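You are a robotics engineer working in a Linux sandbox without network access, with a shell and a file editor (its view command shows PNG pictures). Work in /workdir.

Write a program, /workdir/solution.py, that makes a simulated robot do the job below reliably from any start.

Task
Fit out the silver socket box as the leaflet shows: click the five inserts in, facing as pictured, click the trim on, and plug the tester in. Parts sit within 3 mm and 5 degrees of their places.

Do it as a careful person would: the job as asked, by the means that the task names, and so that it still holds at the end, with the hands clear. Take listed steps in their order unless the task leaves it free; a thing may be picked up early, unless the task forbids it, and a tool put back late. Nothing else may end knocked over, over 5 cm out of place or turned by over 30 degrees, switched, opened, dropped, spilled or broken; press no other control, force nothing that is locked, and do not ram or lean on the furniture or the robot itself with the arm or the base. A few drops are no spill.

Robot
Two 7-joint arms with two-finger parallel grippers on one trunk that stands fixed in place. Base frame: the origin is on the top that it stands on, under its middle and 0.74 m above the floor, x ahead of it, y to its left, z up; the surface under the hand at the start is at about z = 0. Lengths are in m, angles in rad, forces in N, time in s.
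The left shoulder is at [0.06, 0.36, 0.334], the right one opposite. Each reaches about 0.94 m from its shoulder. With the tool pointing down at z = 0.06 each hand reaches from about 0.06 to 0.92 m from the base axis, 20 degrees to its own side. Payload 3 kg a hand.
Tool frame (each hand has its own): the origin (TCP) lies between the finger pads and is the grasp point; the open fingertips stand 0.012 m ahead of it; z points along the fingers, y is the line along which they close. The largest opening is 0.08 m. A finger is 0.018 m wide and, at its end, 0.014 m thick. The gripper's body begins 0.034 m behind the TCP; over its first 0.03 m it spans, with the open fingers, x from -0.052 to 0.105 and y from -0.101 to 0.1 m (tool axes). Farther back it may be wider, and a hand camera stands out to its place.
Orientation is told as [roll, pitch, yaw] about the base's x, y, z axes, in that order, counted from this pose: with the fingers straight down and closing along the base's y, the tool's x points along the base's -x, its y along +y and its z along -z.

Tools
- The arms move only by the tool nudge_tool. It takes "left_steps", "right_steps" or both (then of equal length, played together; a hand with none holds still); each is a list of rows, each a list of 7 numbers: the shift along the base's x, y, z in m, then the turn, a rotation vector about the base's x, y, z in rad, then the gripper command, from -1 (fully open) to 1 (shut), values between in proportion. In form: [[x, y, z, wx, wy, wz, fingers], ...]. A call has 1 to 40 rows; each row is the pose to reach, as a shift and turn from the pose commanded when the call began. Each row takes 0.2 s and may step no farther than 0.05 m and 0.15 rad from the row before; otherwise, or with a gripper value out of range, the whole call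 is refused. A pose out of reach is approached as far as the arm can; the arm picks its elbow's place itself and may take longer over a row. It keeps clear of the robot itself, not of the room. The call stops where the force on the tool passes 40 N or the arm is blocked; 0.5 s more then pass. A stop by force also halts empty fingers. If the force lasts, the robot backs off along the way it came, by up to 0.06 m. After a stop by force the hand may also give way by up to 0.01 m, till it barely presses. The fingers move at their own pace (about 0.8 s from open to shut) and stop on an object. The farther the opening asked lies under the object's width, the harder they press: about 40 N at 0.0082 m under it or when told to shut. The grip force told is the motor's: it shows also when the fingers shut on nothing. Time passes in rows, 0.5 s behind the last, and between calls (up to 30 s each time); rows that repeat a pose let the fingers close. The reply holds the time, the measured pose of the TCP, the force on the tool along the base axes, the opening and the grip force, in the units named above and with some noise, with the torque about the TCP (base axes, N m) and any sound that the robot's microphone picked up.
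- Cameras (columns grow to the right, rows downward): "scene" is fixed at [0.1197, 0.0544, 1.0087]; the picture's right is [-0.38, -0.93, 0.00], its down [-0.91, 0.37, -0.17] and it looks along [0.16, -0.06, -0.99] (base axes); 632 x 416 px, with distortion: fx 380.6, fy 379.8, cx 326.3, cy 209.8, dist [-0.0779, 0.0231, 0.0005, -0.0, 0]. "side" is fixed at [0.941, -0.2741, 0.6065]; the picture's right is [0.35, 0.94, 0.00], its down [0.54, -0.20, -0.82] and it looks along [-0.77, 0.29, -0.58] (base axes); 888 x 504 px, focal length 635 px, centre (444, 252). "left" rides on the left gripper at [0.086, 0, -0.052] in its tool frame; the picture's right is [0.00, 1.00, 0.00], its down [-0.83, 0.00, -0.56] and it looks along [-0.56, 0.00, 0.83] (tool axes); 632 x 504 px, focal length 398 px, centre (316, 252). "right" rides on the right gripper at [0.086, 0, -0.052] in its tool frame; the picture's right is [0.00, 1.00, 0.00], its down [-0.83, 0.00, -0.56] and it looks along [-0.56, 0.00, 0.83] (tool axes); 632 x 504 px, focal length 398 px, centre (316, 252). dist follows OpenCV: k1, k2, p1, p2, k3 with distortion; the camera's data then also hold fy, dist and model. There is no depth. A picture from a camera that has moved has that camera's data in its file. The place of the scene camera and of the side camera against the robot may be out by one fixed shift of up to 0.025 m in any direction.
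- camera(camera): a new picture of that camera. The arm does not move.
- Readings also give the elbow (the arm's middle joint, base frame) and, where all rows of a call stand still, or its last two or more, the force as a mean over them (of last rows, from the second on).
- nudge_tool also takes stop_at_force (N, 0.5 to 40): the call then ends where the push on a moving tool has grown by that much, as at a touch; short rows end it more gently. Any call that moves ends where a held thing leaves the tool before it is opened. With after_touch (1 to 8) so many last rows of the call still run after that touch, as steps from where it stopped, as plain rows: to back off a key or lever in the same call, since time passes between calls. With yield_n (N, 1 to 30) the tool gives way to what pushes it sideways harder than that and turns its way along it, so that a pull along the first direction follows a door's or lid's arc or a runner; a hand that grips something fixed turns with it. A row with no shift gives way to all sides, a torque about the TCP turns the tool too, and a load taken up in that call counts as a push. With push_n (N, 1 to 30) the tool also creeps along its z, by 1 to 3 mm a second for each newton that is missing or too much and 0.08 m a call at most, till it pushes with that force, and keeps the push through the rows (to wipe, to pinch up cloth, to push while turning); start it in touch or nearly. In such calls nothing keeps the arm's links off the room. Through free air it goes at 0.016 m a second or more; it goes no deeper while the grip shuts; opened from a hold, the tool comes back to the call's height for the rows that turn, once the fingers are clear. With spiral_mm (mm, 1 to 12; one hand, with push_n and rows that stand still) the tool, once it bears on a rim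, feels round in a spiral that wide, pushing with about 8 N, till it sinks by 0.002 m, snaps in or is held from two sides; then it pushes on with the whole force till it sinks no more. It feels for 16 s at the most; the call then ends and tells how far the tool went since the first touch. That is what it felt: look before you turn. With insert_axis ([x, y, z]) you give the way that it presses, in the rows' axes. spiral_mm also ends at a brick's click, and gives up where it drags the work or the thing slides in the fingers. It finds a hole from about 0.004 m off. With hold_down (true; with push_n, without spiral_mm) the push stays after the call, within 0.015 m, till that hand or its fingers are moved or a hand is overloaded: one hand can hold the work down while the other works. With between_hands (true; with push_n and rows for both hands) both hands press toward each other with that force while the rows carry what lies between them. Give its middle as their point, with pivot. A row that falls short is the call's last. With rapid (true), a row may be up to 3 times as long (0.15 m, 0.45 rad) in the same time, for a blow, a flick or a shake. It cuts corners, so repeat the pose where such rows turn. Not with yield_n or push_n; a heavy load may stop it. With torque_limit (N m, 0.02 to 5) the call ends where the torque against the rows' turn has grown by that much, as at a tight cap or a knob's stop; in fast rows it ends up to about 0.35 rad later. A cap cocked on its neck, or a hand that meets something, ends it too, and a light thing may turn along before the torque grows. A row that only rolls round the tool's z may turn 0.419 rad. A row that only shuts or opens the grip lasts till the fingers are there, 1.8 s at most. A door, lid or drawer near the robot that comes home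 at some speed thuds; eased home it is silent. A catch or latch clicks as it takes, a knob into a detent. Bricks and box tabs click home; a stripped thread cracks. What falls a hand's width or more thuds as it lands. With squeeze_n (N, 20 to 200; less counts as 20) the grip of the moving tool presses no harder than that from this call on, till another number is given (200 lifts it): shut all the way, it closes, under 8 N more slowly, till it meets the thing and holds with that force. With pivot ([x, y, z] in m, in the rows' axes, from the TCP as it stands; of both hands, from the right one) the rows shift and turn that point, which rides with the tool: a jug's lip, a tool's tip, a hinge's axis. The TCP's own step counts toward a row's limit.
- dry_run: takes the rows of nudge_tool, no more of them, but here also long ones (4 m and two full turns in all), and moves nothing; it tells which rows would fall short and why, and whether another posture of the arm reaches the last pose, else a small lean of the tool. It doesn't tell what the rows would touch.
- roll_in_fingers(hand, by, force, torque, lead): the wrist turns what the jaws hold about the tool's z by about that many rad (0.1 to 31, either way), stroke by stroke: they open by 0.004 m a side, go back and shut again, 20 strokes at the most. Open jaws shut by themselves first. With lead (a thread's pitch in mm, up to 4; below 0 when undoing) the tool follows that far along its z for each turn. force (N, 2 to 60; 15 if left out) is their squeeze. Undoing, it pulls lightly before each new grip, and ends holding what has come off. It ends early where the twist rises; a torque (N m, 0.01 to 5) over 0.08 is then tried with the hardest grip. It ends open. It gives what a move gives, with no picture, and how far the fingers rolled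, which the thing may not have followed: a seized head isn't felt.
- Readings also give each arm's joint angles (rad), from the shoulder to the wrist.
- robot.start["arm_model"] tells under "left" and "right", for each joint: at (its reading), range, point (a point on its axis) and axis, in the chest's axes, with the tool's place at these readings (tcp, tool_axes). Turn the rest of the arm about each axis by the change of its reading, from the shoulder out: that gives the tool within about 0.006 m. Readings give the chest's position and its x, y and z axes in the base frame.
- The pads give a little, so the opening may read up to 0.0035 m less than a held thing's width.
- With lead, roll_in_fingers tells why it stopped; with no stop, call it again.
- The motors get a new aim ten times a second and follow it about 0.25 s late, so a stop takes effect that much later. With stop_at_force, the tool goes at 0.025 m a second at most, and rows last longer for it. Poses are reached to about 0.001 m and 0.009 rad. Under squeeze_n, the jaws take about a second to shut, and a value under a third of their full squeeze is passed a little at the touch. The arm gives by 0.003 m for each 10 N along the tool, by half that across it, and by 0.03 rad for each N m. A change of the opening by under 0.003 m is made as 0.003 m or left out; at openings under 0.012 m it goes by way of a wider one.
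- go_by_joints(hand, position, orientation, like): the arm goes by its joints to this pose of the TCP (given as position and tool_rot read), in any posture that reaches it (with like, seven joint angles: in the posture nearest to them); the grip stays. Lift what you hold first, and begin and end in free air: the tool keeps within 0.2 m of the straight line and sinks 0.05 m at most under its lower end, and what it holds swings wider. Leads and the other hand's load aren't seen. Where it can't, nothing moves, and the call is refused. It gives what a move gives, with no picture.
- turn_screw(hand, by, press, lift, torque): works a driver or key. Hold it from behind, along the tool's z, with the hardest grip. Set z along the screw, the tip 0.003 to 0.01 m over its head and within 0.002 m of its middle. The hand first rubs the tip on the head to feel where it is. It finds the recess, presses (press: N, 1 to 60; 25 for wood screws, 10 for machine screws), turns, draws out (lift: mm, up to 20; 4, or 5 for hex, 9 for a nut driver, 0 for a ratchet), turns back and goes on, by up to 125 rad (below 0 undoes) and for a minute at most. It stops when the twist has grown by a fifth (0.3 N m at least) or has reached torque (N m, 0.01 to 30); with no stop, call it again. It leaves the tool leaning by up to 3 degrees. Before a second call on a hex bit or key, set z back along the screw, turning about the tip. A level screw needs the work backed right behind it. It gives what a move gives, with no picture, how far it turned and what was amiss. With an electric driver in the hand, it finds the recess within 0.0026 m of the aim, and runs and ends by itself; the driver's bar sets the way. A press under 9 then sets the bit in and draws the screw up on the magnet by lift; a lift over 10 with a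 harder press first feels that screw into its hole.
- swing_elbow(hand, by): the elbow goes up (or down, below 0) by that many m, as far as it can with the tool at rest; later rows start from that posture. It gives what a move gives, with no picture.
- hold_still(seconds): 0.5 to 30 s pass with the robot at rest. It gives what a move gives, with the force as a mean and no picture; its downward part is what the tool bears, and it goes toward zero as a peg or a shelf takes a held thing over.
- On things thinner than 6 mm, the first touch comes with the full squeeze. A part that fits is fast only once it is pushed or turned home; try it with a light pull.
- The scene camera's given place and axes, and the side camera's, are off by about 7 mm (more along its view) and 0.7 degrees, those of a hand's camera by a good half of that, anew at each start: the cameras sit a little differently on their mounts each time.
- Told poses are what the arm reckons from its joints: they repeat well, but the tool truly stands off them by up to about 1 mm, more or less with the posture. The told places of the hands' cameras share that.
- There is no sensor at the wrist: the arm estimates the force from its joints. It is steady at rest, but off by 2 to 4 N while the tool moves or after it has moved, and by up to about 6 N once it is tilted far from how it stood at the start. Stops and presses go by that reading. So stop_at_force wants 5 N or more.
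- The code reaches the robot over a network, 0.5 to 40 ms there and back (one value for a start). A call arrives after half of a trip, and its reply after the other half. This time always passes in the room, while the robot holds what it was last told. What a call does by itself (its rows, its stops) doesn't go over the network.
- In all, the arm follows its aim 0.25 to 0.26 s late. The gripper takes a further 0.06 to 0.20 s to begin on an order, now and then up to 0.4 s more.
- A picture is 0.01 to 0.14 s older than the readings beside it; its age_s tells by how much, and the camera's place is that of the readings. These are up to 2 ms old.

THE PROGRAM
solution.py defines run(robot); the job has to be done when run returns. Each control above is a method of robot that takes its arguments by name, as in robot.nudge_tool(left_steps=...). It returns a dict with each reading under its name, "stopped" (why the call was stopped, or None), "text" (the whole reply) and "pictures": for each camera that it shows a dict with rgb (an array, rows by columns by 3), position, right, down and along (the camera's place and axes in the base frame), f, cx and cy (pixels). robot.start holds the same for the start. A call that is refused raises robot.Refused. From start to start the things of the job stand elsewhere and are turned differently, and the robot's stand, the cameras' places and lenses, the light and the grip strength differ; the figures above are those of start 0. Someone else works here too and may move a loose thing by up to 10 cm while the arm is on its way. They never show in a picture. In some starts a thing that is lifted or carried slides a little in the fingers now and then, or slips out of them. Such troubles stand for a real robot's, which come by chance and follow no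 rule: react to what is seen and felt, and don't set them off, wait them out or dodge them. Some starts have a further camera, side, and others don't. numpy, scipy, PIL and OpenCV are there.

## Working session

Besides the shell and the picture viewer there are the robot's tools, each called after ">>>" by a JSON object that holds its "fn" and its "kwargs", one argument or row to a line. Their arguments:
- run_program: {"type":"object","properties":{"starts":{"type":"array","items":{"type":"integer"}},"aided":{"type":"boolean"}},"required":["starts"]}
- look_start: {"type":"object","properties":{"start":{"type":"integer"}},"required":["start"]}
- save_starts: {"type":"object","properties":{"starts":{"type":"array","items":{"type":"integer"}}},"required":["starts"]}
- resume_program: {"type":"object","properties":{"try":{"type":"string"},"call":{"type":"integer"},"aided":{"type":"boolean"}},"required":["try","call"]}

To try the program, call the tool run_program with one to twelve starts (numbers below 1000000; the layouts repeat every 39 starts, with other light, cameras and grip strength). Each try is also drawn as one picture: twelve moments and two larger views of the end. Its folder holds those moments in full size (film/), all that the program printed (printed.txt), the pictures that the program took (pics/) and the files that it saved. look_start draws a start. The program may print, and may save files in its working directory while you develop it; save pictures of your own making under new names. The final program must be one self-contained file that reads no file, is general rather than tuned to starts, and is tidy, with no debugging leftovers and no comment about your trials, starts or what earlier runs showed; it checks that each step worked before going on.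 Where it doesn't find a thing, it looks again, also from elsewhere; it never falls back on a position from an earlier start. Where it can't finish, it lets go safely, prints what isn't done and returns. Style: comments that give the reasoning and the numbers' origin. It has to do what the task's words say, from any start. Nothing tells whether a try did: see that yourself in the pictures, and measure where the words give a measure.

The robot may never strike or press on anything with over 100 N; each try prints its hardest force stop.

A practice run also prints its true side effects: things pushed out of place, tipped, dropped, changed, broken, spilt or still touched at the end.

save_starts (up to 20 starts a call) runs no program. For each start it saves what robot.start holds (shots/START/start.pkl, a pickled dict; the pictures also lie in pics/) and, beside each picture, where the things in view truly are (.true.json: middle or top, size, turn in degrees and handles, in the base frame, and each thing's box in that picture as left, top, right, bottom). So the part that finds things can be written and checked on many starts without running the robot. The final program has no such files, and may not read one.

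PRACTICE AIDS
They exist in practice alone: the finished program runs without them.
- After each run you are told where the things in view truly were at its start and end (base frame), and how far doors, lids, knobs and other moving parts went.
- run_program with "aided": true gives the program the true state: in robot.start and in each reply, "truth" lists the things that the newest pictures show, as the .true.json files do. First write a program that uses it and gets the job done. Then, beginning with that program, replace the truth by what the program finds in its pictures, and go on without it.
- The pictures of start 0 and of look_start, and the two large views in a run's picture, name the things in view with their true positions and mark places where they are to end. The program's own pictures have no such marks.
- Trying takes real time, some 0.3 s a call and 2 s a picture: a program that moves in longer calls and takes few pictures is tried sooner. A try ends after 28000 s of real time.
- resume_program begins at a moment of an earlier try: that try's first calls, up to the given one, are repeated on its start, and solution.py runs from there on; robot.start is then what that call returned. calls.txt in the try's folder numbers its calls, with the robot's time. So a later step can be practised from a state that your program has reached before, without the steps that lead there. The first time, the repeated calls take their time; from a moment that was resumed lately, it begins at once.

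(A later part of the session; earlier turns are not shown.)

```bash
cd /workdir && cat dev/parts/d_arm.py dev/parts/e_plan.py
```

```text
# -------------------------------------------------------------------------------------- arms

def balls(points, radius):
    points = np.reshape(points, (-1, 3))
    return np.c_[points, np.full(len(points), radius)]


# The gripper's body (0.2 m across, from 0.034 m behind the TCP) and its camera, as spheres.
PALM = np.vstack([
    balls(grid([-8, 8], np.linspace(-90, 90, 11), [-48]), 15),
    balls(grid([0], np.linspace(-76, 76, 7), [-70, -92]), 30),
    balls(grid([50, 74, 96], [-12, 12], [-52, -78]), 19)]) * MM


def finger_balls(gap):
    """Fingers are 18 mm wide, end 12 mm past the TCP 14 mm thick, and flare toward the palm."""
    one = np.vstack([balls(grid([-5.5, 0, 5.5], [3.5, 10.5], [8.5, 2, -4.5]), 4),
                     balls(grid([-5, 5], [13], [-13]), 6.5),
                     balls(grid([-5, 5], [19], [-23, -31]), 7)]) * MM
    one[:, 1] += gap / 2
    return np.vstack([one, one * [1, -1, 1, 1]])


def hand_balls(gap):
    return np.vstack([PALM, finger_balls(gap)])


def clearance(solids, poses, spheres):
    """Least distance to the solids of spheres that ride on each of the poses."""
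    return (solids.distance(transform(poses, spheres[:, :3])) - spheres[:, 3]).min(-1)


class Arm:
    """Kinematics and bulk of one arm. Methods take stacks of postures (n x 7)."""

    def __init__(self, model, chest):
        self.zero = np.array(model["at"])
        self.low, self.high = np.array(model["range"]).T
        self.points = transform(chest, np.array(model["point"]))
        self.axes = unit(np.array(model["axis"]) @ chest[:3, :3].T)
        self.tool = chest @ pose_at(model["tcp"],
                                    turn(turn_vector(np.array(model["tool_axes"]).T)))
        self.twists = np.zeros((7, 4, 4))
        self.twists[:, :3, :3] = np.cross(np.eye(3), self.axes[:, None])
        self.twists[:, :3, 3] = np.cross(self.points, self.axes)
        self.shoulder = shoulder = self.points[1]
        upper, elbow, wrist, flange = self.points[[2, 3, 4, 6]]
        # The links of this kind of arm are tubes of about 0.06 m radius; the forearm runs out
        # into a thinner bar 0.08 m to one side of the wrist.
        forearm = self.axes[4] * np.sign(self.axes[4] @ (wrist - elbow))
        back, aside = -self.tool[:3, 2], self.axes[5]
        parts = [
            (0, 0.065, [shoulder + s * self.axes[1] for s in (-0.065, 0, 0.065)]),
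            (0, 0.065, [shoulder - s * Z for s in (0.07, 0.13, 0.19, 0.25)]),
            (1, 0.065, [shoulder + s * (upper - shoulder) for s in (0.3, 0.5, 0.7, 0.9)]),
            (2, 0.062, [elbow + s * self.axes[3] for s in (-0.055, 0, 0.055)]),
            (4, 0.06, [wrist - s * forearm for s in (0.32, 0.26, 0.2)]),
            (4, 0.036, [wrist - s * forearm + 0.075 * aside for s in (0.16, 0.11, 0.06)]),
            (4, 0.05, [wrist + s * aside for s in (0, 0.04, 0.08)]),
            (5, 0.048, [flange + s * back for s in (0.03, 0.07, 0.11, 0.15)])]
        self.link = np.array([link for link, _, points in parts for _ in points])
        self.spheres = np.vstack([balls(points, radius) for _, radius, points in parts])

    def frames(self, q):
        angle = (q - self.zero)[..., None, None]
        frames = (np.eye(4) + np.sin(angle) * self.twists
                  + (1 - np.cos(angle)) * (self.twists @ self.twists))
        for j in range(1, 7):
            frames[..., j, :, :] = frames[..., j - 1, :, :] @ frames[..., j, :, :]
        return frames

    def pose(self, q):
        return self.frames(q)[..., 6, :, :] @ self.tool

    def centres(self, q):
        frames = self.frames(q)[..., self.link, :, :]
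        return transform(frames, self.spheres[:, None, :3])[..., 0, :]

    def room(self, q):
        """The angle left to the nearest joint stop."""
        return np.minimum(q - self.low, self.high - q).min(-1)

    def _linearise(self, q, goals):
        frames = self.frames(q)
        tool = frames[:, 6] @ self.tool
        axes = (frames[..., :3, :3] @ self.axes[..., None])[..., 0]
        levers = tool[:, None, :3, 3] - transform(frames, self.points[:, None])[..., 0, :]
        columns = np.concatenate([np.cross(axes, levers), axes], -1)
        jacobian = columns.swapaxes(1, 2)
        error = np.c_[goals[:, :3, 3] - tool[:, :3, 3],
                      turn_vector(goals[:, :3, :3] @ tool[:, :3, :3].swapaxes(1, 2))]
        return jacobian, columns @ np.linalg.inv(jacobian @ columns + 1e-4 * np.eye(6)), error

    def solve(self, seeds, goals):
        """Postures for the goals, eased off the joint stops, and which of them get there."""
        q = seeds.copy()
        for round_ in range(36):
            jacobian, solver, error = self._linearise(q, goals)
            ease = (np.clip(q, self.low + 0.3, self.high - 0.3) - q)[..., None] * (round_ < 30)
            step = (ease + solver @ (error[..., None] - jacobian @ ease))[..., 0]
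            step /= np.maximum(1, np.abs(step).max(1, keepdims=True) / 0.4)
            q = np.clip(q + step, self.low, self.high)
        return q, np.abs(error).max(1) < MM

    def follow(self, q, paths):
        """Postures along tool paths (n x k poses), and which paths can be followed.

        Like nudge_tool, it moves the joints by as little as it can."""
        postures, good = [], np.ones(len(q), bool)
        for goals in paths.swapaxes(0, 1):
            before = q
            for _ in range(2):
                _, solver, error = self._linearise(q, goals)
                q = q + np.clip((solver @ error[..., None])[..., 0], -0.5, 0.5)
            good &= ((np.abs(error).max(1) < 0.03) & (np.abs(q - before).max(1) < 0.45)
                     & (self.room(q) > 0.02))
            postures.append(q)
        return np.stack(postures, 1), good


def looking(target, distance, yaw=0.0, slant=0.0):
    """The tool pose whose camera looks at the target, slant away from straight down."""
    axes = turn(yaw * Z) @ turn((np.arccos(CAMERA_ALONG[2]) - slant) * Y) @ DOWN
    return pose_at(target - axes @ (CAMERA_AT + distance * CAMERA_ALONG), axes)


# ---------------------------------------------------------------------------------- planning

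Grip = namedtuple("Grip", "hold width opening cost")    # hold: the tool's pose in the part's axes
Goal = namedtuple("Goal", "pose slack cost")            # slack: how far above it one may let go
Plan = namedtuple("Plan", "hand grip goal posture")     # posture: the arm's, standing off the part
STAND_OFF = 0.075       # the camera's axis crosses the fingers' this far ahead of the TCP
CARRY_FLOOR = 0.068     # carried things pass 18 mm over the fitted box, and no higher than that
ROUTE_STEPS = 30
PARK = np.array([0, -0.8, 0, 2.5, 0, 1.44, 0])          # folded, the hand high over its own side
# Postures to start solving from: elbow up, leaning and lying to either side, wrist either way.
SEEDS = np.array([[*arm, roll] for roll in (-2, 0.5) for arm in (
    (0.7, 0, 0, 2.4, 0, 0.8), (0.2, 0.2, 0.6, 2.4, 0, 0.8), (0.2, -0.5, 0.9, 2.7, 0.8, 0.7),
    (-0.2, -1.3, 1.6, 2.7, 1.5, 1.3), (1.4, -0.5, -0.9, 2.7, -0.8, 0.7),
    (1.8, -1.3, -1.6, 2.7, -1.5, 1.3), (0.6, 0.7, 1.0, 2.0, -0.7, 1.0))])


class Bench:
    """Where things are, and the room that they take."""

    def __init__(self, shoulders):
        self.poses, self.leaflet, self.rest = {}, None, None
        base = np.eye(4)
        # The robot's own trunk: the camera pole with its round foot and plate, and the arms' feet.
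        self.trunk = [(pose_at(axes=turn(a * DEG * Z)), (-0.043, -0.018, 0), (0.043, 0.018, 0.09))
                      for a in (0, 45, 90, 135)]
        self.trunk += [(base, (-0.075, -0.029, 0.085), (0.075, 0.029, 0.122)),
                       (base, (-0.017, -0.017, 0), (0.017, 0.017, 1))]
        for shoulder in shoulders:
            foot = pose_at(shoulder * [1, 1, 0])
            self.trunk += [(foot, (-0.155, -0.1, 0), (0.03, 0.1, 0.025)),
                           (foot, (-0.13, -0.065, 0), (0.07, 0.065, 0.14)),
                           (foot, (-0.055, -0.055, 0), (0.055, 0.055, 0.2))]

    def things(self, *without):
        """Cuboids for all that stands on the bench."""
        cuboids = list(self.trunk)
        for name, pose in self.poses.items():
            if name not in without:
                cuboids += SHAPES[name].placed(pose)
        if self.leaflet is not None:
            cuboids += [(self.leaflet @ pose_at(axes=LEAN), (-0.21, 0, -0.03), (0.21, 0.3, 0)),
                        (self.leaflet, (-0.15, 0.1, 0), (0.15, 0.195, 0.18))]
        if self.rest is not None:
            cuboids += [(self.rest, (x - 0.003, -0.036, 0), (x + 0.003, 0.036, 0.012))
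                        for x in (-0.078, 0.078)]
            cuboids += [(self.rest, (-0.078, -0.008, 0), (0.078, 0.008, 0.005))]
        return cuboids

    def solids(self, *without):
        """The things, the bench top, and the bench's back board and the wall at its left end."""
        x, y = self.poses["box"][:2, 3] if "box" in self.poses else (0.3, 0)
        room = [((-2, -2, -1), (2, 2, 0)), ((x + 0.5, -2, 0), (2, 2, 0.3)),
                ((-2, y + 0.68, 0), (2, 2, 2))]
        return Solids(self.things(*without) + [(np.eye(4), *corners) for corners in room])

    def seat(self, name):
        """Where the leaflet wants a part."""
        if name == "trim":
            place = (0, 0, 4)
        elif name == "tester":
            place = (BAYS[INSERTS.index("white insert")], 0, 8 + 17.5)
        else:
            place = (BAYS[INSERTS.index(name)], 0, -11)
        return self.poses["box"] @ pose_at(np.multiply(place, MM))

    def free_places(self, name, count=4):
        """Roomy spots of the bench near the part and in easy reach."""
        places = grid(np.arange(0.15, 0.5, 0.02), np.arange(-0.44, 0.45, 0.02), [0.01])
        room = Solids(self.things(name)).distance(places)
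        from_shoulder = np.hypot(places[:, 0] - 0.06, np.abs(places[:, 1]) - 0.36)
        merit = (np.minimum(room, 0.12) + np.minimum(from_shoulder - 0.32, 0)
                 - 0.1 * np.linalg.norm(places - self.poses[name][:3, 3], axis=1))
        chosen = []
        for k in np.argsort(-merit):
            if room[k] > 0.055 and all(np.linalg.norm(places[k] - p) > 0.12 for p in chosen):
                chosen.append(places[k])
        return chosen[:count]


def grips(name, pose):
    """Ways to take a part that lies in this pose."""
    # Each pinch: the pads' middle and the closing axis in the part's axes, its width, a cost.
    leans = (0, 15, 30, 45, 55, 65, -15, -30, -45, -55, -65)
    if name == "trim":
        # The fingertips end 1.5 mm above the frame's underside, as it is flush with the box's
        # sides. Where the leaflet leaves no room across the frame, its middle bars serve.
        high = 6.5 * np.sign(pose[2, 2])
        pinches = [((0, 0, high), Y, 58, 0), ((0, 0, high), X, 57.6, 2),
                   ((26, 0, high), Y, 58, 1), ((-26, 0, high), Y, 58, 1)]
        leans = (0,)
    elif name == "tester":
        pinches = [((0, 0, 2), X, 40, 0), ((0, 0, 2), Y, 36, 0)]
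    else:
        pinches = [((0, 0, 15), X, 45, 0.3), ((0, 0, 15), Y, 45, 0)]
        if pose[2, 2] < 0.7:
            pinches += [((0, 0, -5), X, 40.5, 0), ((0, 0, -5), Y, 40.5, 0)]
    for (middle, axis, width, cost), sign, lean in itertools.product(pinches, (1, -1), leans):
        up = pose[2, :3]
        if abs(up @ axis) < 0.72:
            along = turn(lean * DEG * axis) @ unit(axis * (up @ axis) - up)
            axes = np.c_[np.cross(sign * axis, along), sign * axis, along]
            # The pads' middle is 3 mm ahead of the TCP.
            hold = backed(pose_at(np.multiply(middle, MM), axes), 3 * MM)
            yield Grip(hold, width * MM, None, cost)


def lean_of(tool):
    return np.arccos(np.clip(-tool[..., 2, 2], -1, 1))


def raised(name, tool, hold):
    """The tool moved up or down until the part in it is at carrying height."""
    lowest = transform(tool @ inverse(hold), SHAPES[name].corners())[:, 2].min()
    return shifted(tool, (CARRY_FLOOR - lowest) * Z)


def lifted(name, tool, hold):
    """Where the tool lifts a part to; one that leans draws back a little as it rises."""
    rise = max(raised(name, tool, hold)[2, 3] - tool[2, 3], 0.01)
    return shifted(tool, rise * (Z - 0.4 * tool[:3, 2] * [1, 1, 0]))


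def routes(start, end, count=ROUTE_STEPS):
    """Tool paths with their costs: turning either way round, on the way or in the open middle."""
    change = end[:3, :3] @ start[:3, :3].T
    heading = np.arctan2(change[1, 0] - change[0, 1], change[0, 0] + change[1, 1])
    tip = turn_vector(turn(-heading * Z) @ change)
    a, b = start[:3, 3], end[:3, 3]
    hub = np.array([0.29, np.clip(b[1], -0.05, 0.05), max(a[2], b[2]) + 0.03 * np.linalg.norm(tip)])
    for yaw in (heading, heading - np.copysign(2 * np.pi, heading)):
        for extra, stops in enumerate(([[*a, 0], [*b, 1]], [[*a, 0], [*hub, 0.5], [*b, 1]],
                                       [[*a, 0], [*hub, 0], [*hub, 1], [*b, 1]])):
            stops = np.array(stops)
            # A turn of one radian takes as long as a shift of 0.25 m.
            legs = np.diff(stops, axis=0) * [1, 1, 1, 0.25 * np.hypot(yaw, np.linalg.norm(tip))]
            way = np.r_[0, np.cumsum(np.linalg.norm(legs, axis=1) + 1e-9)]
            at = np.array([np.interp(np.linspace(0, way[-1], count + 1)[1:], way, column)
                           for column in stops.T]).T
            path = np.tile(np.eye(4), (count, 1, 1))
            path[:, :3, :3] = turn(at[:, 3:] * yaw * Z) @ turn(at[:, 3:] * tip) @ start[:3, :3]
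            path[:, :3, 3] = at[:, :3]
            yield way[-1] + 0.05 * extra, path


class Planner:
    """Chooses grips, postures and paths for one arm at a time; the other one is parked."""

    def __init__(self, arms, bench):
        self.arms, self.bench = arms, bench

    def arm_room(self, hand, q, solids):
        """For each posture, the arm's distance from the solids, from itself and from its twin."""
        def body(arm, postures):
            centres = [arm.centres(postures), transform(arm.pose(postures), PALM[::2, :3])]
            return np.concatenate(centres, 1), np.r_[arm.spheres[:, 3], PALM[::2, 3]]

        def apart(a, a_radii, b, b_radii):
            between = np.linalg.norm(a[:, :, None] - b[:, None], axis=-1)
            return (between - a_radii[:, None] - b_radii).min((1, 2))

        arm = self.arms[hand]
        centres, radii = body(arm, q)
        link = np.r_[arm.link, np.full(len(radii) - len(arm.link), 6)]
        links, outer, inner = (link > 0) & (link < 6), link >= 5, link <= 1
        twin = body(self.arms[HANDS[hand == "left"]], PARK[None])
        return np.min([(solids.distance(centres[:, links]) - radii[links]).min(1),
                       apart(centres[:, outer], radii[outer], centres[:, inner], radii[inner]),
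                       apart(centres, radii, *twin) - 0.03], axis=0)

    def strain(self, hand, q):
        """A cost for postures (... x k x 7) that come near a joint stop or lay the elbow low."""
        arm = self.arms[hand]
        return (ramp(arm.room(q).min(-1), 0.25, 0) * 1.5
                + ramp(np.abs(q[..., 1]).max(-1), 0.8, 1.7) * 0.7)

    def postures(self, hand, tools, now):
        """Different postures for each of the tool poses, and the index of the pose for each."""
        seeds = np.vstack([now, SEEDS])
        index = np.repeat(np.arange(len(tools)), len(seeds))
        q, good = self.arms[hand].solve(np.tile(seeds, (len(tools), 1)), np.array(tools)[index])
        good &= self.arms[hand].room(q) > 0.03
        for k in np.flatnonzero(good):
            same = (index[:k] == index[k]) & good[:k]
            good[k] = not (np.abs(q[:k][same] - q[k]).max(1) < 0.3).any()
        return q[good], index[good]

    def stance(self, hand, tools, gap, now, dip=0.0):
        """The easiest posture for one of the tool poses from which the tool can advance by dip."""
        solids, arm = self.bench.solids(), self.arms[hand]
        tools = [tool for tool in tools if clearance(solids, tool, hand_balls(gap)) > 3 * MM
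                 and clearance(solids, backed(tool, -dip), PALM) > 4 * MM]
        q, index = self.postures(hand, tools, now) if tools else ((), ())
        if not len(q):
            return None
        down, good = arm.follow(q, np.array([[backed(tools[k], -dip)] for k in index]))
        good &= np.minimum(self.arm_room(hand, q, solids),
                           self.arm_room(hand, down[:, 0], solids)) > 0.012
        cost = self.strain(hand, down) + 0.3 * np.linalg.norm(q - now, axis=1)
        return q[good][cost[good].argmin()] if good.any() else None

    def joint_path(self, hand, start, end, gap):
        """Postures to pass through with an empty hand, or None."""
        arm, solids, spheres = self.arms[hand], self.bench.solids(), hand_balls(gap)

        def clear(a, b):
            q = np.linspace(a, b, int(np.abs(b - a).max() / 0.04) + 2)
            room = np.minimum(self.arm_room(hand, q, solids),
                              clearance(solids, arm.pose(q), spheres))
            # 25 mm are wanted, but an end that has less can only be left by degrees.
            ends = [room[k] - 2 * MM + 0.03 * np.abs(q - q[k]).max(1) for k in (0, -1)]
            return room.min() > -3 * MM and (room >= np.minimum(np.minimum(*ends), 0.025)).all()

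        def above(q):
            tool = arm.pose(q)
            shift = 0.3 * (np.array([0.3, 0.1 * SIDE[hand], 0.5]) - tool[:3, 3])
            return arm.solve(q[None], shifted(tool, shift)[None])[0][0]

        a, b = above(start), above(end)
        for stops in ([], [b], [a], [a, b]):
            path = [start, *stops, end]
            if all(map(clear, path, path[1:])):
                return path[1:]
        a, b = (a if clear(start, a) else start), (b if clear(b, end) else end)
        chance = np.random.default_rng(0)
        for spread in np.linspace(0, 0.7, 150):
            share = chance.uniform(0.2, 1)
            middle = (1 - share) * (a + b) / 2 + share * PARK + chance.normal(0, spread, 7)
            if (arm.room(middle) > 0.1 and arm.pose(middle)[2, 3] > 0.15
                    and self.arm_room(hand, middle[None], solids)[0] > 0.025
                    and clearance(solids, arm.pose(middle), spheres) > 0.025
                    and clear(a, middle) and clear(middle, b)):
                return [a, middle, b, end]
        return None

    def route_clear(self, name, grip, path, solids):
        """Whether hand and part pass everything on a carrying path."""
        shape = SHAPES[name]
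        part = transform(inverse(grip.hold), np.vstack([shape.corners(), shape.edges["point"][::4]]))
        room = clearance(solids, path, np.vstack([hand_balls(grip.width), balls(part, 0)]))
        return room.min() > max(min(0.01, room[0] - MM, room[-1] - MM), 2 * MM)

    def carry(self, hand, name, grip, start, end, now, sink):
        """Feasible paths for a held part, best first; at the end it has to sink by so much."""
        solids, options = self.bench.solids(name), list(routes(start, end))
        paths = np.array([[*path, shifted(end, -sink * Z)] for _, path in options])
        q, good = self.arms[hand].follow(np.tile(now, (len(paths), 1)), paths)
        for k in np.argsort([cost for cost, _ in options] + self.strain(hand, q)):
            if (good[k] and self.route_clear(name, grip, options[k][1], solids)
                    and self.arm_room(hand, q[k], solids).min() > 6 * MM):
                yield options[k][1]

    def takeable(self, name, pose):
        """The grips that have room, each with the opening that leaves most of it."""
        around = self.bench.solids(name)
        beside = Solids(self.bench.things(name))
        itself = Solids(SHAPES[name].placed(pose))
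        for grip in grips(name, pose):
            tool = pose @ grip.hold
            way = np.array([backed(tool, d) for d in (0, 0.01, 0.02, 0.035, 0.05, STAND_OFF)])
            if (lean_of(tool) > 70 * DEG or clearance(itself, tool, PALM) < MM
                    or clearance(around, way, PALM).min() < 4 * MM
                    or clearance(around, tool, finger_balls(grip.width)) < MM):
                continue
            room, opening = max(
                (min(clearance(beside, way, finger_balls(grip.width + 2 * play)).min(), play),
                 grip.width + 2 * play) for play in MM * np.array([2, 3, 5, 8]))
            if room > MM:
                cost = grip.cost + 2 * ramp(room, 5 * MM, MM) + 2 * lean_of(tool) ** 2
                yield grip._replace(opening=opening, cost=cost + lean_of(tool))

    def letting_go(self, name, width, tools, slack):
        """For each tool pose, the least rise (up to slack) at which the hand can open, else nan."""
        solids, rises = self.bench.solids(name), np.full(len(tools), np.nan)
        fingers = np.vstack([finger_balls(width), finger_balls(width + 8 * MM)])
        for rise in np.arange(0, slack + 1e-6, 0.5 * MM if slack < 0.008 else 1.5 * MM):
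            todo = np.flatnonzero(np.isnan(rises))
            trial = tools[todo]
            trial[:, 2, 3] += rise
            rises[todo[(clearance(solids, trial, fingers) > 0.9 * MM)
                       & (clearance(solids, trial, PALM) > 4 * MM)]] = rise
        return rises

    def pairs(self, name, pose, goals):
        """The pairs of grip and goal for which the hand has room at both ends, best first."""
        found = []
        for grip in self.takeable(name, pose):
            usable = [goal for goal in goals if lean_of(goal.pose @ grip.hold) < 62 * DEG]
            if usable:
                tools = np.array([goal.pose @ grip.hold for goal in usable])
                rises = self.letting_go(name, grip.width, tools, usable[0].slack)
                found += [(grip.cost + goal.cost + 3 * lean_of(tool) ** 2 + 20 * rise, grip, goal,
                           shifted(tool, rise * Z))
                          for goal, tool, rise in zip(usable, tools, rises) if not np.isnan(rise)]
        return sorted(found, key=lambda pair: pair[0])

    def transfer(self, name, pose, goals, now, barred=()):
        """The best way to bring a part from its pose to one of the goals in one grip, or None."""
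        pairs, solids = self.pairs(name, pose, goals), self.bench.solids(name)
        for first in range(0, min(len(pairs), 96), 12):
            options = []
            for hand in HANDS:
                batch = [pair for pair in pairs[first:first + 12] if not any(
                    hand == other and near(pose @ pair[1].hold, tool, 0.01, 8 * DEG)
                    for other, tool in barred)]
                options += self._rehearse(hand, name, pose, batch, now[hand])
            for _, plan, q, route in sorted(options, key=lambda option: option[0])[:200]:
                if (self.route_clear(name, plan.grip, route, solids)
                        and self.arm_room(plan.hand, q, solids).min() > 0.012):
                    return plan
        return None

    def _rehearse(self, hand, name, pose, pairs, now):
        """Play taking, carrying and setting down through on the arm's model."""
        stand_offs = [backed(pose @ grip.hold, STAND_OFF) for _, grip, _, _ in pairs]
        postures, index = self.postures(hand, stand_offs, now) if pairs else ((), ())
        trials = []
        for k in set(index):
            cost, grip, goal, release = pairs[k]
            take = pose @ grip.hold
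            up, over = lifted(name, take, grip.hold), raised(name, release, grip.hold)
            for length, route in routes(up, over):
                path = np.concatenate([line(stand_offs[k], offset(stand_offs[k], take), 3),
                                       line(take, offset(take, up), 3), route,
                                       line(over, offset(over, release), 2),
                                       [backed(release, 0.03), backed(release, 0.06)]])
                trials += [(cost + length + 0.15 * np.linalg.norm(q - now),
                            Plan(hand, grip, goal, q), path, route) for q in postures[index == k]]
        if not trials:
            return []
        costs, plans, paths, ways = zip(*trials)
        q, good = self.arms[hand].follow(np.array([p.posture for p in plans]), np.array(paths))
        costs = costs + self.strain(hand, q)
        return [(costs[k], plans[k], q[k], ways[k]) for k in np.flatnonzero(good)]

    def seats(self, name):
        """A part may be let go once its seat guides it; the rest of the way it is pressed."""
        slack = {"trim": 3 * MM, "tester": 6 * MM}.get(name, 18 * MM)
        return [Goal(self.bench.seat(name) @ pose_at(axes=turn(k * np.pi * Z)), slack, 0)
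                for k in range(1 + SHAPES[name].twofold)]

    def on_bench(self, name, ups):
        shape, things = SHAPES[name], Solids(self.bench.things(name))
        poses = [(shape.resting(place, axes), 0.3 * rank)
                 for rank, place in enumerate(self.bench.free_places(name))
                 for axes in turns_with(ups, 45)]
        return [Goal(pose, 0, cost) for pose, cost in poses
                if things.distance(transform(pose, shape.edges["point"])).min() > 0.015]

    def onward(self, name, pose):
        """Sets of goals that bring a part on: its seat, or else a more nearly upright rest."""
        yield self.seats(name)
        if pose[2, 2] < -0.7:
            yield self.on_bench(name, (Y, -Y) if name == "tester" else (X, -X, Y, -Y))
        elif pose[2, 2] < 0.9 and name != "tester":
            yield self.on_bench(name, [Z])
        elif pose[2, 2] < 0.9 and "stand" in self.bench.poses:
            yield [Goal(self.bench.poses["stand"] @ pose_at(0.03 * Z, turn(k * np.pi * Z)), 0, 0)
                   for k in range(2)]

    def next_move(self, name, now, barred):
        """The next transfer of a part: onward, or first to where it can be taken better."""
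        def advance(pose, bars):
            plans = (self.transfer(name, pose, goals, now, bars) for goals in self.onward(name, pose))
            return next((plan for plan in plans if plan), None)

        pose = self.bench.poses[name]
        plan = advance(pose, barred)
        if plan:
            return plan
        ups = (X, -X, Y, -Y, -Z) if name == "tester" else (X, -X, Y, -Y, -Z, Z)
        goals = self.on_bench(name, [max(ups, key=lambda up: up @ pose[2, :3])])
        for _ in range(12):
            plan = self.transfer(name, pose, goals, now, barred)
            if plan is None or advance(plan.goal.pose, ()):
                break
            goals = [goal for goal in goals if goal is not plan.goal]
        return plan
```

```bash
cd /workdir && cat dev/lib.py dev/common.py dev/t1.py dev/t2.py && cat dev/o1.txt dev/o2.txt && tail -60 dev/survey_prog.py
```

```text
from common import *
import glob as _g
exec(compile(''.join(open(f).read() for f in sorted(_g.glob('/workdir/dev/parts/*.py'))),'/workdir/dev/all.py','exec'))
open('/workdir/dev/all.py','w').write(''.join(open(f).read() for f in sorted(_g.glob('/workdir/dev/parts/*.py'))))
CAM=pose_at(CAMERA_AT,turn(turn_vector(np.array([[0,1,0],[-.8268,0,-.5625],CAMERA_ALONG]).T)))
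def mkview(f,cam,gap=.08):
    p=loadpic(f);told=pose_at(p['position'],turn(turn_vector(np.array([p['right'],p['down'],p['along']]).T)))
    v=View(p,cam,told@inverse(CAM),gap);v.raw=p['rgb'];v.file=f;return v
TN={'red insert':'red breaker insert','white insert':'white socket insert','black insert':'black socket insert','blue insert':'blue charger insert','green insert':'green network insert','tester':'yellow socket tester','trim':'black trim frame','stand':'tester stand'}
def tpose(T,n):
    t=T.get(TN[n])
    if not t: return None
    R=turn(t['yaw']*DEG*Z)
    if n=='tester': R=R@turn(t['tilt']*DEG*X); return pose_at(t['centre']+R[:,2]*.01,R)
    return pose_at(t['centre'],R)
def err(n,a,b):
    o=min([offset(b@pose_at(axes=turn(k*np.pi*Z)),a) for k in range(1+SHAPES[n].twofold)],key=lambda o:np.linalg.norm(o[3:]))
    return np.round(np.r_[o[:3]*1000,o[3:]/DEG],1)
def draw(v,items,k=2,crop=None,others=()):
    im=cv2.resize(np.clip(v.rgb[:,:,::-1]*150,0,255).astype(np.uint8),None,fx=k,fy=k,interpolation=cv2.INTER_CUBIC)
    for n,p in items:
        m=match(v,SHAPES[n],p,others,3)
        for uv,mi,tr in zip(v.project(m.edges['point']),m.miss,m.trust):
            cv2.circle(im,tuple(((uv+.5)*k-.5).round().astype(int).tolist()),1,(0,255,0) if tr>.5 and abs(mi)<1 else (0,255,255) if tr>.5 else (255,0,255),-1)
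    if crop is not None:
        c=((v.project(items[0][1][:3,3])+.5)*k);im=cv2.getRectSubPix(im,(crop,crop),tuple(c.tolist()))
    return im[::-1,::-1]
import json,pickle,glob,numpy as np,cv2,sys
sys.path.insert(0,'/workdir/dev'); sys.path.insert(0,'/workdir')
from mont import mont
def truth(s):
    T={}
    for f in glob.glob(f'/workdir/shots/{s}/pics/*.true.json'):
        for t in json.load(open(f))['things']: T[t['name']]=t
    return T
def start(s): return pickle.load(open(f'/workdir/shots/{s}/start.pkl','rb'))
def loadpic(png):
    d=json.load(open(png[:-4]+'.json'))
    for k in ('position','right','down','along','dist'):
        if k in d: d[k]=np.array(d[k],float)
    d['rgb']=cv2.imread(png)[:,:,::-1].copy()
    return d
def proj(p,P):
    P=np.asarray(P,float)-p['position']
    x=P@p['right'];y=P@p['down'];z=np.maximum(P@p['along'],1e-4)
    x=x/z;y=y/z
    if 'dist' in p:
        k1,k2,p1,p2,k3=p['dist'];r=x*x+y*y;g=1+k1*r+k2*r*r+k3*r**3
        x,y=x*g+2*p1*x*y+p2*(r+2*x*x),y*g+p1*(r+2*y*y)+2*p2*x*y
    return np.stack([p['cx']+p['f']*x,p['cy']+p.get('fy',p['f'])*y],-1)
def rect(p,o,u,v,w,h,res):
    a,b=np.meshgrid((np.arange(int(w/res))+.5)*res-w/2,(np.arange(int(h/res))+.5)*res-h/2)
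    P=np.array(o)+a[...,None]*np.array(u)+b[...,None]*np.array(v)
    m=proj(p,P).astype(np.float32)
    return cv2.remap(p['rgb'],m[...,0],m[...,1],cv2.INTER_CUBIC)
def ray(p,uv):
    if 'dist' in p:
        K=np.array([[p['f'],0,p['cx']],[0,p['fy'],p['cy']],[0,0,1]])
        x,y=cv2.undistortPoints(np.array([[uv]],float),K,p['dist'])[0,0]
    else: x,y=(uv[0]-p['cx'])/p['f'],(uv[1]-p['cy'])/p['f']
    d=p['along']+x*p['right']+y*p['down']; return d/np.linalg.norm(d)
def onz(p,uv,z):
    d=ray(p,uv); return p['position']+d*(z-p['position'][2])/d[2]
def tri(obs):
    A=np.zeros((3,3));b=np.zeros(3)
    for p,uv in obs:
        d=ray(p,uv);M=np.eye(3)-np.outer(d,d);A+=M;b+=M@p['position']
    return np.linalg.solve(A,b)
np.set_printoptions(precision=4,suppress=True,linewidth=200)
from lib import *
import time
for d in sorted(glob.glob('../runs/005_start*')):
    s=int(d.split('start')[1]);T=truth(s);cams={h:Camera() for h in HANDS}
    V=[mkview(f,cams['left' if 'left' in f else 'right']) for f in sorted(glob.glob(d+'/pics/*.png')) if '/000' not in f]
    t0=time.time()
    lf=find_leaflet([V[1],V[4]]);t=T['socket box leaflet'];R=turn(t['yaw']*DEG*Z);t1=time.time()
    box=find_long([V[1],V[4]],SHAPES['box'],[turn(a*DEG*Z)@FACING for a in range(-20,21,2)]);t2=time.time()
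    c=[calibrate(V[k:k+3],box.pose) for k in (0,3)]
    oth=SHAPES['box'].placed(c[0].pose);t3=time.time()
    trim=find_long([V[1],V[4]],SHAPES['trim'],turns_with([Z],2,180),oth)
    print(s,'leaf %.2f'%lf.score,err('box',lf.pose,pose_at(np.r_[t['centre'][:2],0]-R[:,1]*.0965,R))[[0,1,5]],'box %.2f %.2f %.2f'%(box.score,c[0].score,c[1].score),c[0].pose[:2,3],c[1].pose[:2,3],'trim %.2f'%trim.score,err('trim',trim.pose,tpose(T,'trim'))[[0,1,5]],np.round([t1-t0,t2-t1,t3-t2,time.time()-t3],1))
    oth+=[(lf.pose@pose_at(axes=LEAN),(-.21,0,-.005),(.21,.3,0))]+SHAPES['trim'].placed(trim.pose)
    for n in [*INSERTS,'tester','stand']:
        o=[];t0=time.time()
        for v in V:
            for w,pl in spots(v,SHAPES[n].colour,oth,.35):
                f=find_resting(v,SHAPES[n],pl,oth,SHAPES[n].ups[:1]);tp=tpose(T,n)
                if tp is None: o.append('%.2f?'%f.score);continue
                e=err(n,f.pose,tp);D=np.linalg.norm(e[:3]);A=np.linalg.norm(e[3:])
                if D>30: o+=['X%.2f'%f.score]*int(f.score>.25)
                else: o.append('%.2f'%f.score+('' if D<2.5 and A<3 else '(%.0f,%.0f)'%(D,A)))
        print('   ',n[:5],*o,'t%.1f'%(time.time()-t0),end='')
    print()
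from lib import *
import time
BOX={0:(.3,-.025),1:(.3,.075),2:(.25,.025),3:(.3,-.025),4:(.3,.125),5:(.25,.175),6:(.3,-.025),7:(.3,.075),8:(.3,-.025),9:(.3,.025),10:(.3,-.125),11:(.3,-.025),12:(.3,.075),13:(.25,.125),14:(.3,-.025),15:(.3,-.025),16:(.25,.025),17:(.3,-.025),18:(.3,.075),19:(.3,.075),20:(.3,-.025),21:(.25,.025),22:(.3,.125),23:(.25,.025),24:(.3,-.025),25:(.3,.175),26:(.3,.075),27:(.3,-.125)}
def world(s):
    S=start(s);T=truth(s)
    arms={h:Arm(S['arm_model'][h],pose_at(S['chest position'])) for h in HANDS}
    b=Bench([a.shoulder for a in arms.values()])
    b.poses={n:tpose(T,n) for n in TN if tpose(T,n) is not None}
    b.poses['box']=pose_at([*BOX[s],BOX_TOP],FACING)
    b.poses.setdefault('stand',pose_at([BOX[s][0]-.055,BOX[s][1]-.22,.0125],FACING))
    t=T['socket box leaflet'];R=turn(t['yaw']*DEG*Z);b.leaflet=pose_at(np.r_[t['centre'][:2],0]-R[:,1]*.0965,R)
    b.rest=shifted(b.poses['trim'],-.016*Z)
    return arms,b,Planner(arms,b)
if __name__=='__main__':
  for s in map(int,sys.argv[1:]):
    arms,b,P=world(s);now={h:PARK for h in HANDS};o=[];t00=time.time()
    for n in [*INSERTS,'trim','tester']:
        w=n[:4]+':'
        for k in range(3):
            p=P.next_move(n,now,[])
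            if not p: w+='NONE';break
            jp=P.joint_path(p.hand,now[p.hand],p.posture,.08)
            w+='%s%.0f/%.0f%s%s '%(p.hand[0],lean_of(b.poses[n]@p.grip.hold)/DEG,lean_of(p.goal.pose@p.grip.hold)/DEG,'' if p.grip.opening-p.grip.width>.009 else 'tight','NOPATH' if jp is None else '+'*(len(jp)-1))
            b.poses[n]=p.goal.pose
            if p.goal.slack: break
        b.poses[n]=b.seat(n);o.append(w)
    print(s,*o,'%.0fs'%(time.time()-t00),flush=True)
0 red :r0/0  whit:l0/0  blac:l0/0+++  blue:r0/0+++  gree:r0/0  trim:r0/0  test:r0/0 r45/45  6s
1 red :r0/0  whit:r0/0  blac:l0/0  blue:r0/0+++  gree:r0/0  trim:r0/0  test:r45/45  5s
2 red :l15/15+++  whit:r0/0+++  blac:NONE blue:r0/0  gree:r0/0  trim:l0/0  test:l0/0 r45/45  5s
3 red :l0/0  whit:r0/0+++  blac:l15/15  blue:r0/0  gree:l0/0  trim:l0/0tight  test:l45/45  5s
4 red :r0/0+  whit:r15/15  blac:l0/0+  blue:l0/0  gree:r0/0  trim:r0/0  test:l0/0 r65/25  6s
5 red :r15/15+  whit:NONE blac:r0/0  blue:r0/0+++  gree:r15/15+++  trim:r0/0  test:NONE 11s
6 red :NONE whit:r0/0  blac:l15/15  blue:l0/0+  gree:l0/0  trim:l0/0 r0/0  test:NONE 12s
7 red :r15/15  whit:r0/0+++  blac:l0/0+  blue:r0/0+  gree:r0/0  trim:r0/0tight  test:r45/45  5s
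8 red :r0/0  whit:l0/0  blac:r0/0  blue:r0/0  gree:l55/55  trim:l0/0  test:l0/0 l45/45  5s
9 red :l15/15+++  whit:r0/0  blac:l0/0  blue:l0/0  gree:r30/30  trim:r0/0  test:NONE 11s
10 red :r15/15  whit:r0/0+  blac:l15/15  blue:l0/0  gree:r55/55+++  trim:l0/0  test:l45/45  5s
11 red :l0/0  whit:l0/0  blac:r0/0  blue:r0/0  gree:r15/15  trim:l0/0tight  test:l0/13 r45/45  5s
12 red :l15/15  whit:r0/0  blac:l0/0  blue:NONE gree:r0/0+++  trim:r0/0+  test:r30/30 l45/45  25s
13 red :r0/0  whit:NONE blac:r0/0  blue:l30/30+  gree:r0/0  trim:r0/0tight  test:r0/0 r45/45  11s
14 red :l0/0  whit:r0/0  blac:l15/15  blue:r15/15  gree:r15/15+++  trim:r0/0 r0/0+++  test:l45/45  6s
15 red :r0/0+  whit:r0/0  blac:l0/0  blue:r0/0  gree:l0/0+++  trim:l0/0  test:l15/15 r45/45  6s
16 red :r0/0  whit:r30/30+  blac:l15/15  blue:r0/0+++  gree:r30/30  trim:r0/0  test:r45/45  5s
17 red :l0/0  whit:r0/0  blac:r0/0  blue:r0/0  gree:l0/0  trim:r0/0  test:r0/0 r45/45  5s
18 red :l15/15+++  whit:r0/0  blac:r0/0  blue:r15/15+++  gree:r15/15+++  trim:r0/0  test:l0/0 l45/45  8s
19 red :r0/0+  whit:r0/0  blac:l0/0  blue:r15/15  gree:r15/15+++  trim:r0/0  test:l0/0 l45/45+++  7s
20 red :l15/15  whit:r0/0+  blac:l0/0+++  blue:r0/0  gree:r15/15+++  trim:l0/0  test:l45/45  5s
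21 red :r0/0+  whit:l45/45  blac:r0/0  blue:r0/0+++  gree:l0/0  trim:l0/0  test:l0/0+++ l45/45+++  7s
22 red :r0/0+  whit:r0/0  blac:r0/0  blue:r0/0  gree:r0/0+++  trim:r0/0  test:NONE 5s
23 red :NONE whit:r0/0+  blac:l0/0+++  blue:r15/15+++  gree:l45/45  trim:l0/0  test:l45/45  4s
24 red :l0/0+++  whit:r0/0  blac:r0/0  blue:r0/0+++  gree:r15/15  trim:r0/0tight  test:NONE 5s
25 red :r15/15  whit:r0/0NOPATH  blac:r0/0  blue:l0/0  gree:r0/0  trim:r0/0  test:r0/0 r55/35  7s
26 red :l15/15  whit:r0/0  blac:l0/0  blue:l0/0+  gree:r0/0  trim:r0/0  test:r55/35  4s
27 red :l0/0  whit:l15/15  blac:r15/15  blue:l0/0  gree:r15/15  trim:l0/0  test:l0/31+++  5s

    def _linearise(self, q, goals):
        frames = self.frames(q)
        tool = frames[:, 6] @ self.tool
        axes = (frames[..., :3, :3] @ self.axes[..., None])[..., 0]
        levers = tool[:, None, :3, 3] - transform(frames, self.points[:, None])[..., 0, :]
        columns = np.concatenate([np.cross(axes, levers), axes], -1)
        jacobian = columns.swapaxes(1, 2)
        error = np.c_[goals[:, :3, 3] - tool[:, :3, 3],
                      turn_vector(goals[:, :3, :3] @ tool[:, :3, :3].swapaxes(1, 2))]
        return jacobian, columns @ np.linalg.inv(jacobian @ columns + 1e-4 * np.eye(6)), error

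    def solve(self, seeds, goals):
        """Postures for the goals, eased off the joint stops, and which of them get there."""
        q = seeds.copy()
        for round_ in range(36):
            jacobian, solver, error = self._linearise(q, goals)
            ease = (np.clip(q, self.low + 0.3, self.high - 0.3) - q)[..., None] * (round_ < 30)
            step = (ease + solver @ (error[..., None] - jacobian @ ease))[..., 0]
            step /= np.maximum(1, np.abs(step).max(1, keepdims=True) / 0.4)
            q = np.clip(q + step, self.low, self.high)
        return q, np.abs(error).max(1) < MM

    def follow(self, q, paths):
        """Postures along tool paths (n x k poses), and which paths can be followed.

        Like nudge_tool, it moves the joints by as little as it can."""
        postures, good = [], np.ones(len(q), bool)
        for goals in paths.swapaxes(0, 1):
            before = q
            for _ in range(2):
                _, solver, error = self._linearise(q, goals)
                q = q + np.clip((solver @ error[..., None])[..., 0], -0.5, 0.5)
            good &= ((np.abs(error).max(1) < 0.03) & (np.abs(q - before).max(1) < 0.45)
                     & (self.room(q) > 0.02))
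            postures.append(q)
        return np.stack(postures, 1), good


def looking(target, distance, yaw=0.0, slant=0.0):
    """The tool pose whose camera looks at the target, slant away from straight down."""
    axes = turn(yaw * Z) @ turn((np.arccos(CAMERA_ALONG[2]) - slant) * Y) @ DOWN
    return pose_at(target - axes @ (CAMERA_AT + distance * CAMERA_ALONG), axes)


import pickle
def run(robot):
    S=[robot.start]
    arms={h:Arm(S[0]['arm_model'][h],pose_at(S[0]['chest position'])) for h in HANDS}
    def tool(h): return pose_at(S[0][h+'_position'],Rotation.from_euler('xyz',S[0][h+'_tool_rot']).as_matrix()@DOWN)
    def go(h,T):
        q,ok=arms[h].solve(np.array([[.3,-.3,0,2,0,1.5,0]]),T[None])
        S[0]=robot.go_by_joints(hand=h,position=T[:3,3].tolist(),orientation=Rotation.from_matrix(T[:3,:3]@DOWN).as_euler('xyz').tolist(),like=q[0].tolist())
    S[0]=robot.nudge_tool(**{h+'_steps':[[0,0,(.42-tool(h)[2,3])*k/4,0,0,0,-1] for k in range(1,5)] for h in HANDS})
    for h in HANDS: go(h,pose_at([.36,.38*SIDE[h],.47],DOWN))
    for h in HANDS:
        go(h,looking([.28,.22*SIDE[h],0],.5,0,0));robot.camera(camera=h)
        go(h,looking([.5,.1*SIDE[h],0],.55,0,22*DEG));robot.camera(camera=h)
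        go(h,looking([.22,.1*SIDE[h],0],.27,-SIDE[h]*1.2,30*DEG));robot.camera(camera=h)
        go(h,pose_at([.36,.38*SIDE[h],.47],DOWN))
```

View /workdir/start0/pics/000_side.png

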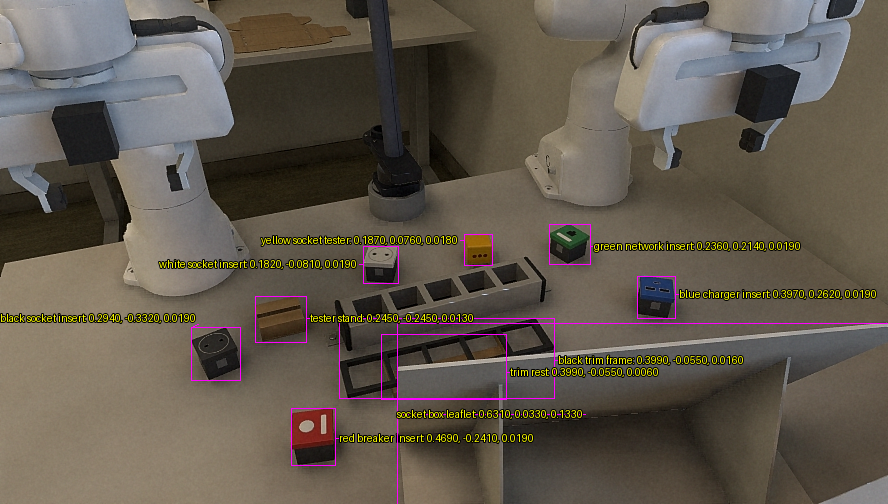

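View /workdir/start0/pics/000_scene.png

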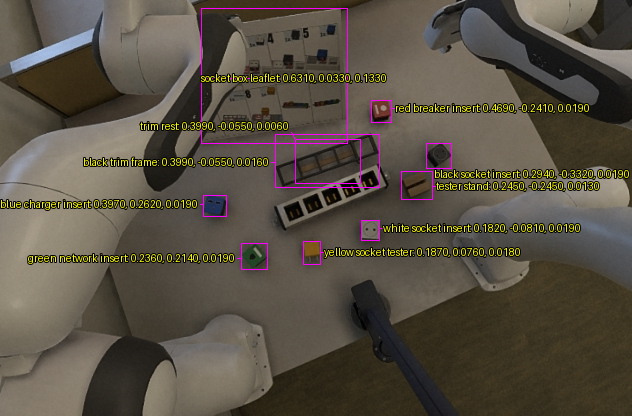

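```bash
cd /workdir/dev && sed -i 's/turns_with(\[Z\],2,180),oth)/turns_with([Z],2,180),oth,.012)/' t1.py && time python t1.py
```

```text
1 leaf 0.28 [ 0.5  6.7 -0.5] box 0.84 0.89 0.79 [0.2997 0.073 ] [0.2979 0.077 ] trim 0.95 [-1.5  2.7 -0. ] [0.9 1.  1.9 2. ]
    red i 0.94(3,0) 0.89(3,0) 0.90 0.93(3,0) 0.90(3,0) 0.93(3,0) t1.2    white 0.85 0.91(3,0) t2.4    black 0.75(3,0) X0.26 0.40(9,81) 0.81 X0.25 t2.7    blue  0.79 0.75 t0.4    green 0.92 0.93 t0.5    teste 0.81 0.84 0.79 t0.6    stand 0.87? 0.25? 0.20? 0.84? 0.84? 0.17? 0.77? 0.33? 0.86? 0.23? 0.17? 0.86? 0.12? 0.12? 0.89? t2.3
11 leaf 0.32 [10.   4.9 -0.6] box 0.70 0.85 0.71 [ 0.2995 -0.0276] [ 0.2988 -0.0224] trim 0.92 [-0.  -2.1 -0.6] [0.8 1.  1.8 2.1]
    red i 0.94(3,0) 0.91(3,0) 0.87(4,0) t0.7    white 0.85 0.86 0.82(3,0) t2.6    black 0.65(4,1) X0.31 X0.33 0.78 0.65 X0.27 t2.7    blue  0.73 0.74 0.76 0.78(3,0) 0.73(4,0) 0.79(3,0) t1.1    green 0.89 0.86 0.90 t0.6    teste 0.90(8,167) 0.84(4,13) 0.59(5,167) 0.65(4,16) t0.7    stand 0.38? 0.21? 0.73? 0.15? 0.14? 0.31? 0.74? 0.21? 0.30? 0.67? 0.14? 0.17? 0.83? 0.12? t2.1
12 leaf 0.29 [ 1.1  2.6 -0.6] box 0.76 0.87 0.83 [0.2999 0.0748] [0.2989 0.0767] trim 0.94 [-1.6  1.3 -0.1] [0.8 1.  1.7 1.9]
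    red i 0.96 0.91 t0.5    white 0.75 0.84 0.79 0.87 0.91 0.85 t2.8    black 0.77 0.76 X0.28 0.70 X0.32 0.74 X0.31 X0.27 t2.9    blue  0.75 0.86 t0.4    green 0.93 0.93 t0.5    teste 0.83 0.79 0.58 t0.6    stand 0.88? 0.25? 0.15? 0.87? 0.19? 0.12? 0.74? 0.35? 0.81? 0.16? 0.20? 0.90? 0.13? 0.17? 0.89? t2.3
2 leaf 0.33 [-0.9 -0.4  0.3] box 0.88 0.90 0.90 [0.2498 0.0226] [0.2489 0.0259] trim 0.96 [-0.1  0.8  0.5] [0.8 1.  1.8 1.8]
    red i 0.94 0.94 t0.5    white 0.84 0.84 t2.6    black X0.32 0.74(3,1) 0.34(6,13) X0.29 X0.37 X0.42 X0.30 0.76 t2.7    blue  0.70(3,0) 0.76(3,1) 0.75 0.82 t0.7    green 0.91 0.93 0.87 t0.6    teste 0.78(4,1) 0.80 0.70 0.81 t0.9    stand 0.21? 0.15? 0.10? 0.15? 0.83? 0.22? 0.91? 0.28? 0.23? 0.13? 0.17? 0.14? 0.85? 0.20? t2.0
3 leaf 0.32 [ 7.4  7.1 -0.9] box 0.92 0.92 0.66 [ 0.2988 -0.0274] [ 0.2994 -0.0225] trim 0.94 [-0.2  2.7 -0.1] [0.8 1.  1.8 2. ]
    red i 0.97 0.85 t0.5    white 0.89 X0.26 0.89 t2.4    black X0.28 X0.36 X0.37 0.83(3,0) 0.14(12,76) t2.7    blue  0.82 0.88 0.79(3,0) 0.75(3,0) 0.82(3,0) t0.9    green 0.92(3,1) 0.95(4,1) 0.93(4,0) t0.6    teste 0.79(5,0) 0.69(3,0) 0.64(7,91) t0.6    stand X0.39 0.84(6,1) 0.84 X0.27 X0.42 0.77 0.86 t2.0
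5 leaf 0.32 [ 3.4  4.4 -0.6] box 0.71 0.75 0.74 [0.2485 0.1746] [0.248  0.1769] trim 0.96 [-2.   0.9  0.3] [0.8 0.9 1.7 1.8]
    red i 0.86 0.92 0.87 0.94(3,0) 0.92(3,0) 0.90(3,0) t1.2    white 0.81 t2.5    black 0.33(9,67) 0.72 0.32(12,65) X0.31 0.57 0.82 0.42(11,33) t2.9    blue  0.77 0.75 t0.4    green 0.85 0.86 t0.5    teste 0.83 0.58 0.73(3,0) 0.84(3,0) t1.1    stand 0.71? 0.14? 0.15? 0.25? 0.12? 0.15? 0.53? 0.75? 0.30? 0.83? 0.23? 0.13? 0.15? 0.12? 0.13? 0.84? 0.84? 0.22? t2.7
6 leaf 0.32 [ 6.   5.9 -0.2] box 0.83 0.83 0.85 [ 0.2986 -0.0271] [ 0.2999 -0.0256] trim 0.95 [-0.1 -0.4 -0.5] [0.8 1.  1.8 2.1]
    red i 0.94 0.91 0.79 t0.7    white 0.81(3,0) 0.87(3,0) 0.75(3,0) t2.7    black X0.38 X0.27 X0.39 0.76(4,1) 0.19(10,59) 0.82 X0.27 X0.38 X0.33 0.22(17,45) t2.8    blue  0.76(3,0) 0.84(3,0) 0.86 t0.6    green 0.92 0.91(3,1) t0.5    teste 0.82 0.67 t0.4    stand 0.25? 0.23? 0.21? 0.20? 0.84? 0.20? 0.32? 0.22? 0.14? 0.20? 0.81? t1.7
9 leaf 0.32 [-0.   5.9 -0.4] box 0.85 0.79 0.87 [0.2986 0.0229] [0.3002 0.0267] trim 0.96 [0.5 1.8 0.3] [0.8 1.  1.8 1.8]
    red i 0.87 0.89 t0.5    white 0.85(3,0) 0.84 0.87 t2.6    black 0.77(3,0) 0.26(17,40) X0.28 X0.25 X0.30 0.83 t2.7    blue  0.73 0.78 0.82(3,1) t0.6    green 0.93 0.92(3,0) t0.5    teste 0.78 t0.3    stand 0.78(4,0) 0.10(28,24) 0.83 X0.26 X0.27 0.83 0.90 t2.0
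real	2m7.040s
user	2m20.475s
sys	0m4.190s
```

```bash
cd /workdir && ls runs/003_start0 runs/003_start0/pics | head -80; cat runs/005_start1/calls.txt | head -30; cat runs/005_start1/printed.txt | head
```

```text
runs/003_start0:
calls.txt
film
film.png
pics
printed.txt
solution.py

runs/003_start0/pics:
000_left.json
000_left.png
000_right.json
000_right.png
000_scene.json
000_scene.png
000_side.json
000_side.png
005_right.json
005_right.png
007_right.json
007_right.png
009_right.json
009_right.png
011_right.json
011_right.png
014_right.json
014_right.png
016_right.json
016_right.png
018_right.json
018_right.png
021_right.json
021_right.png
023_right.json
023_right.png
026_right.json
026_right.png
028_right.json
028_right.png
030_right.json
030_right.png
032_right.json
032_right.png
035_right.json
035_right.png
039_left.json
039_left.png
041_left.json
041_left.png
043_left.json
043_left.png
046_left.json
046_left.png
048_scene.json
048_scene.png
1 1.4 s nudge_tool
2 2.7 s go_by_joints
3 4.7 s go_by_joints
4 6.0 s go_by_joints
5 6.1 s camera
6 7.2 s go_by_joints
7 7.3 s camera
8 10.0 s go_by_joints
9 10.0 s camera
10 12.7 s go_by_joints
11 14.2 s go_by_joints
12 14.3 s camera
13 15.5 s go_by_joints
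14 15.5 s camera
15 18.2 s go_by_joints
16 18.2 s camera
17 21.0 s go_by_joints
```

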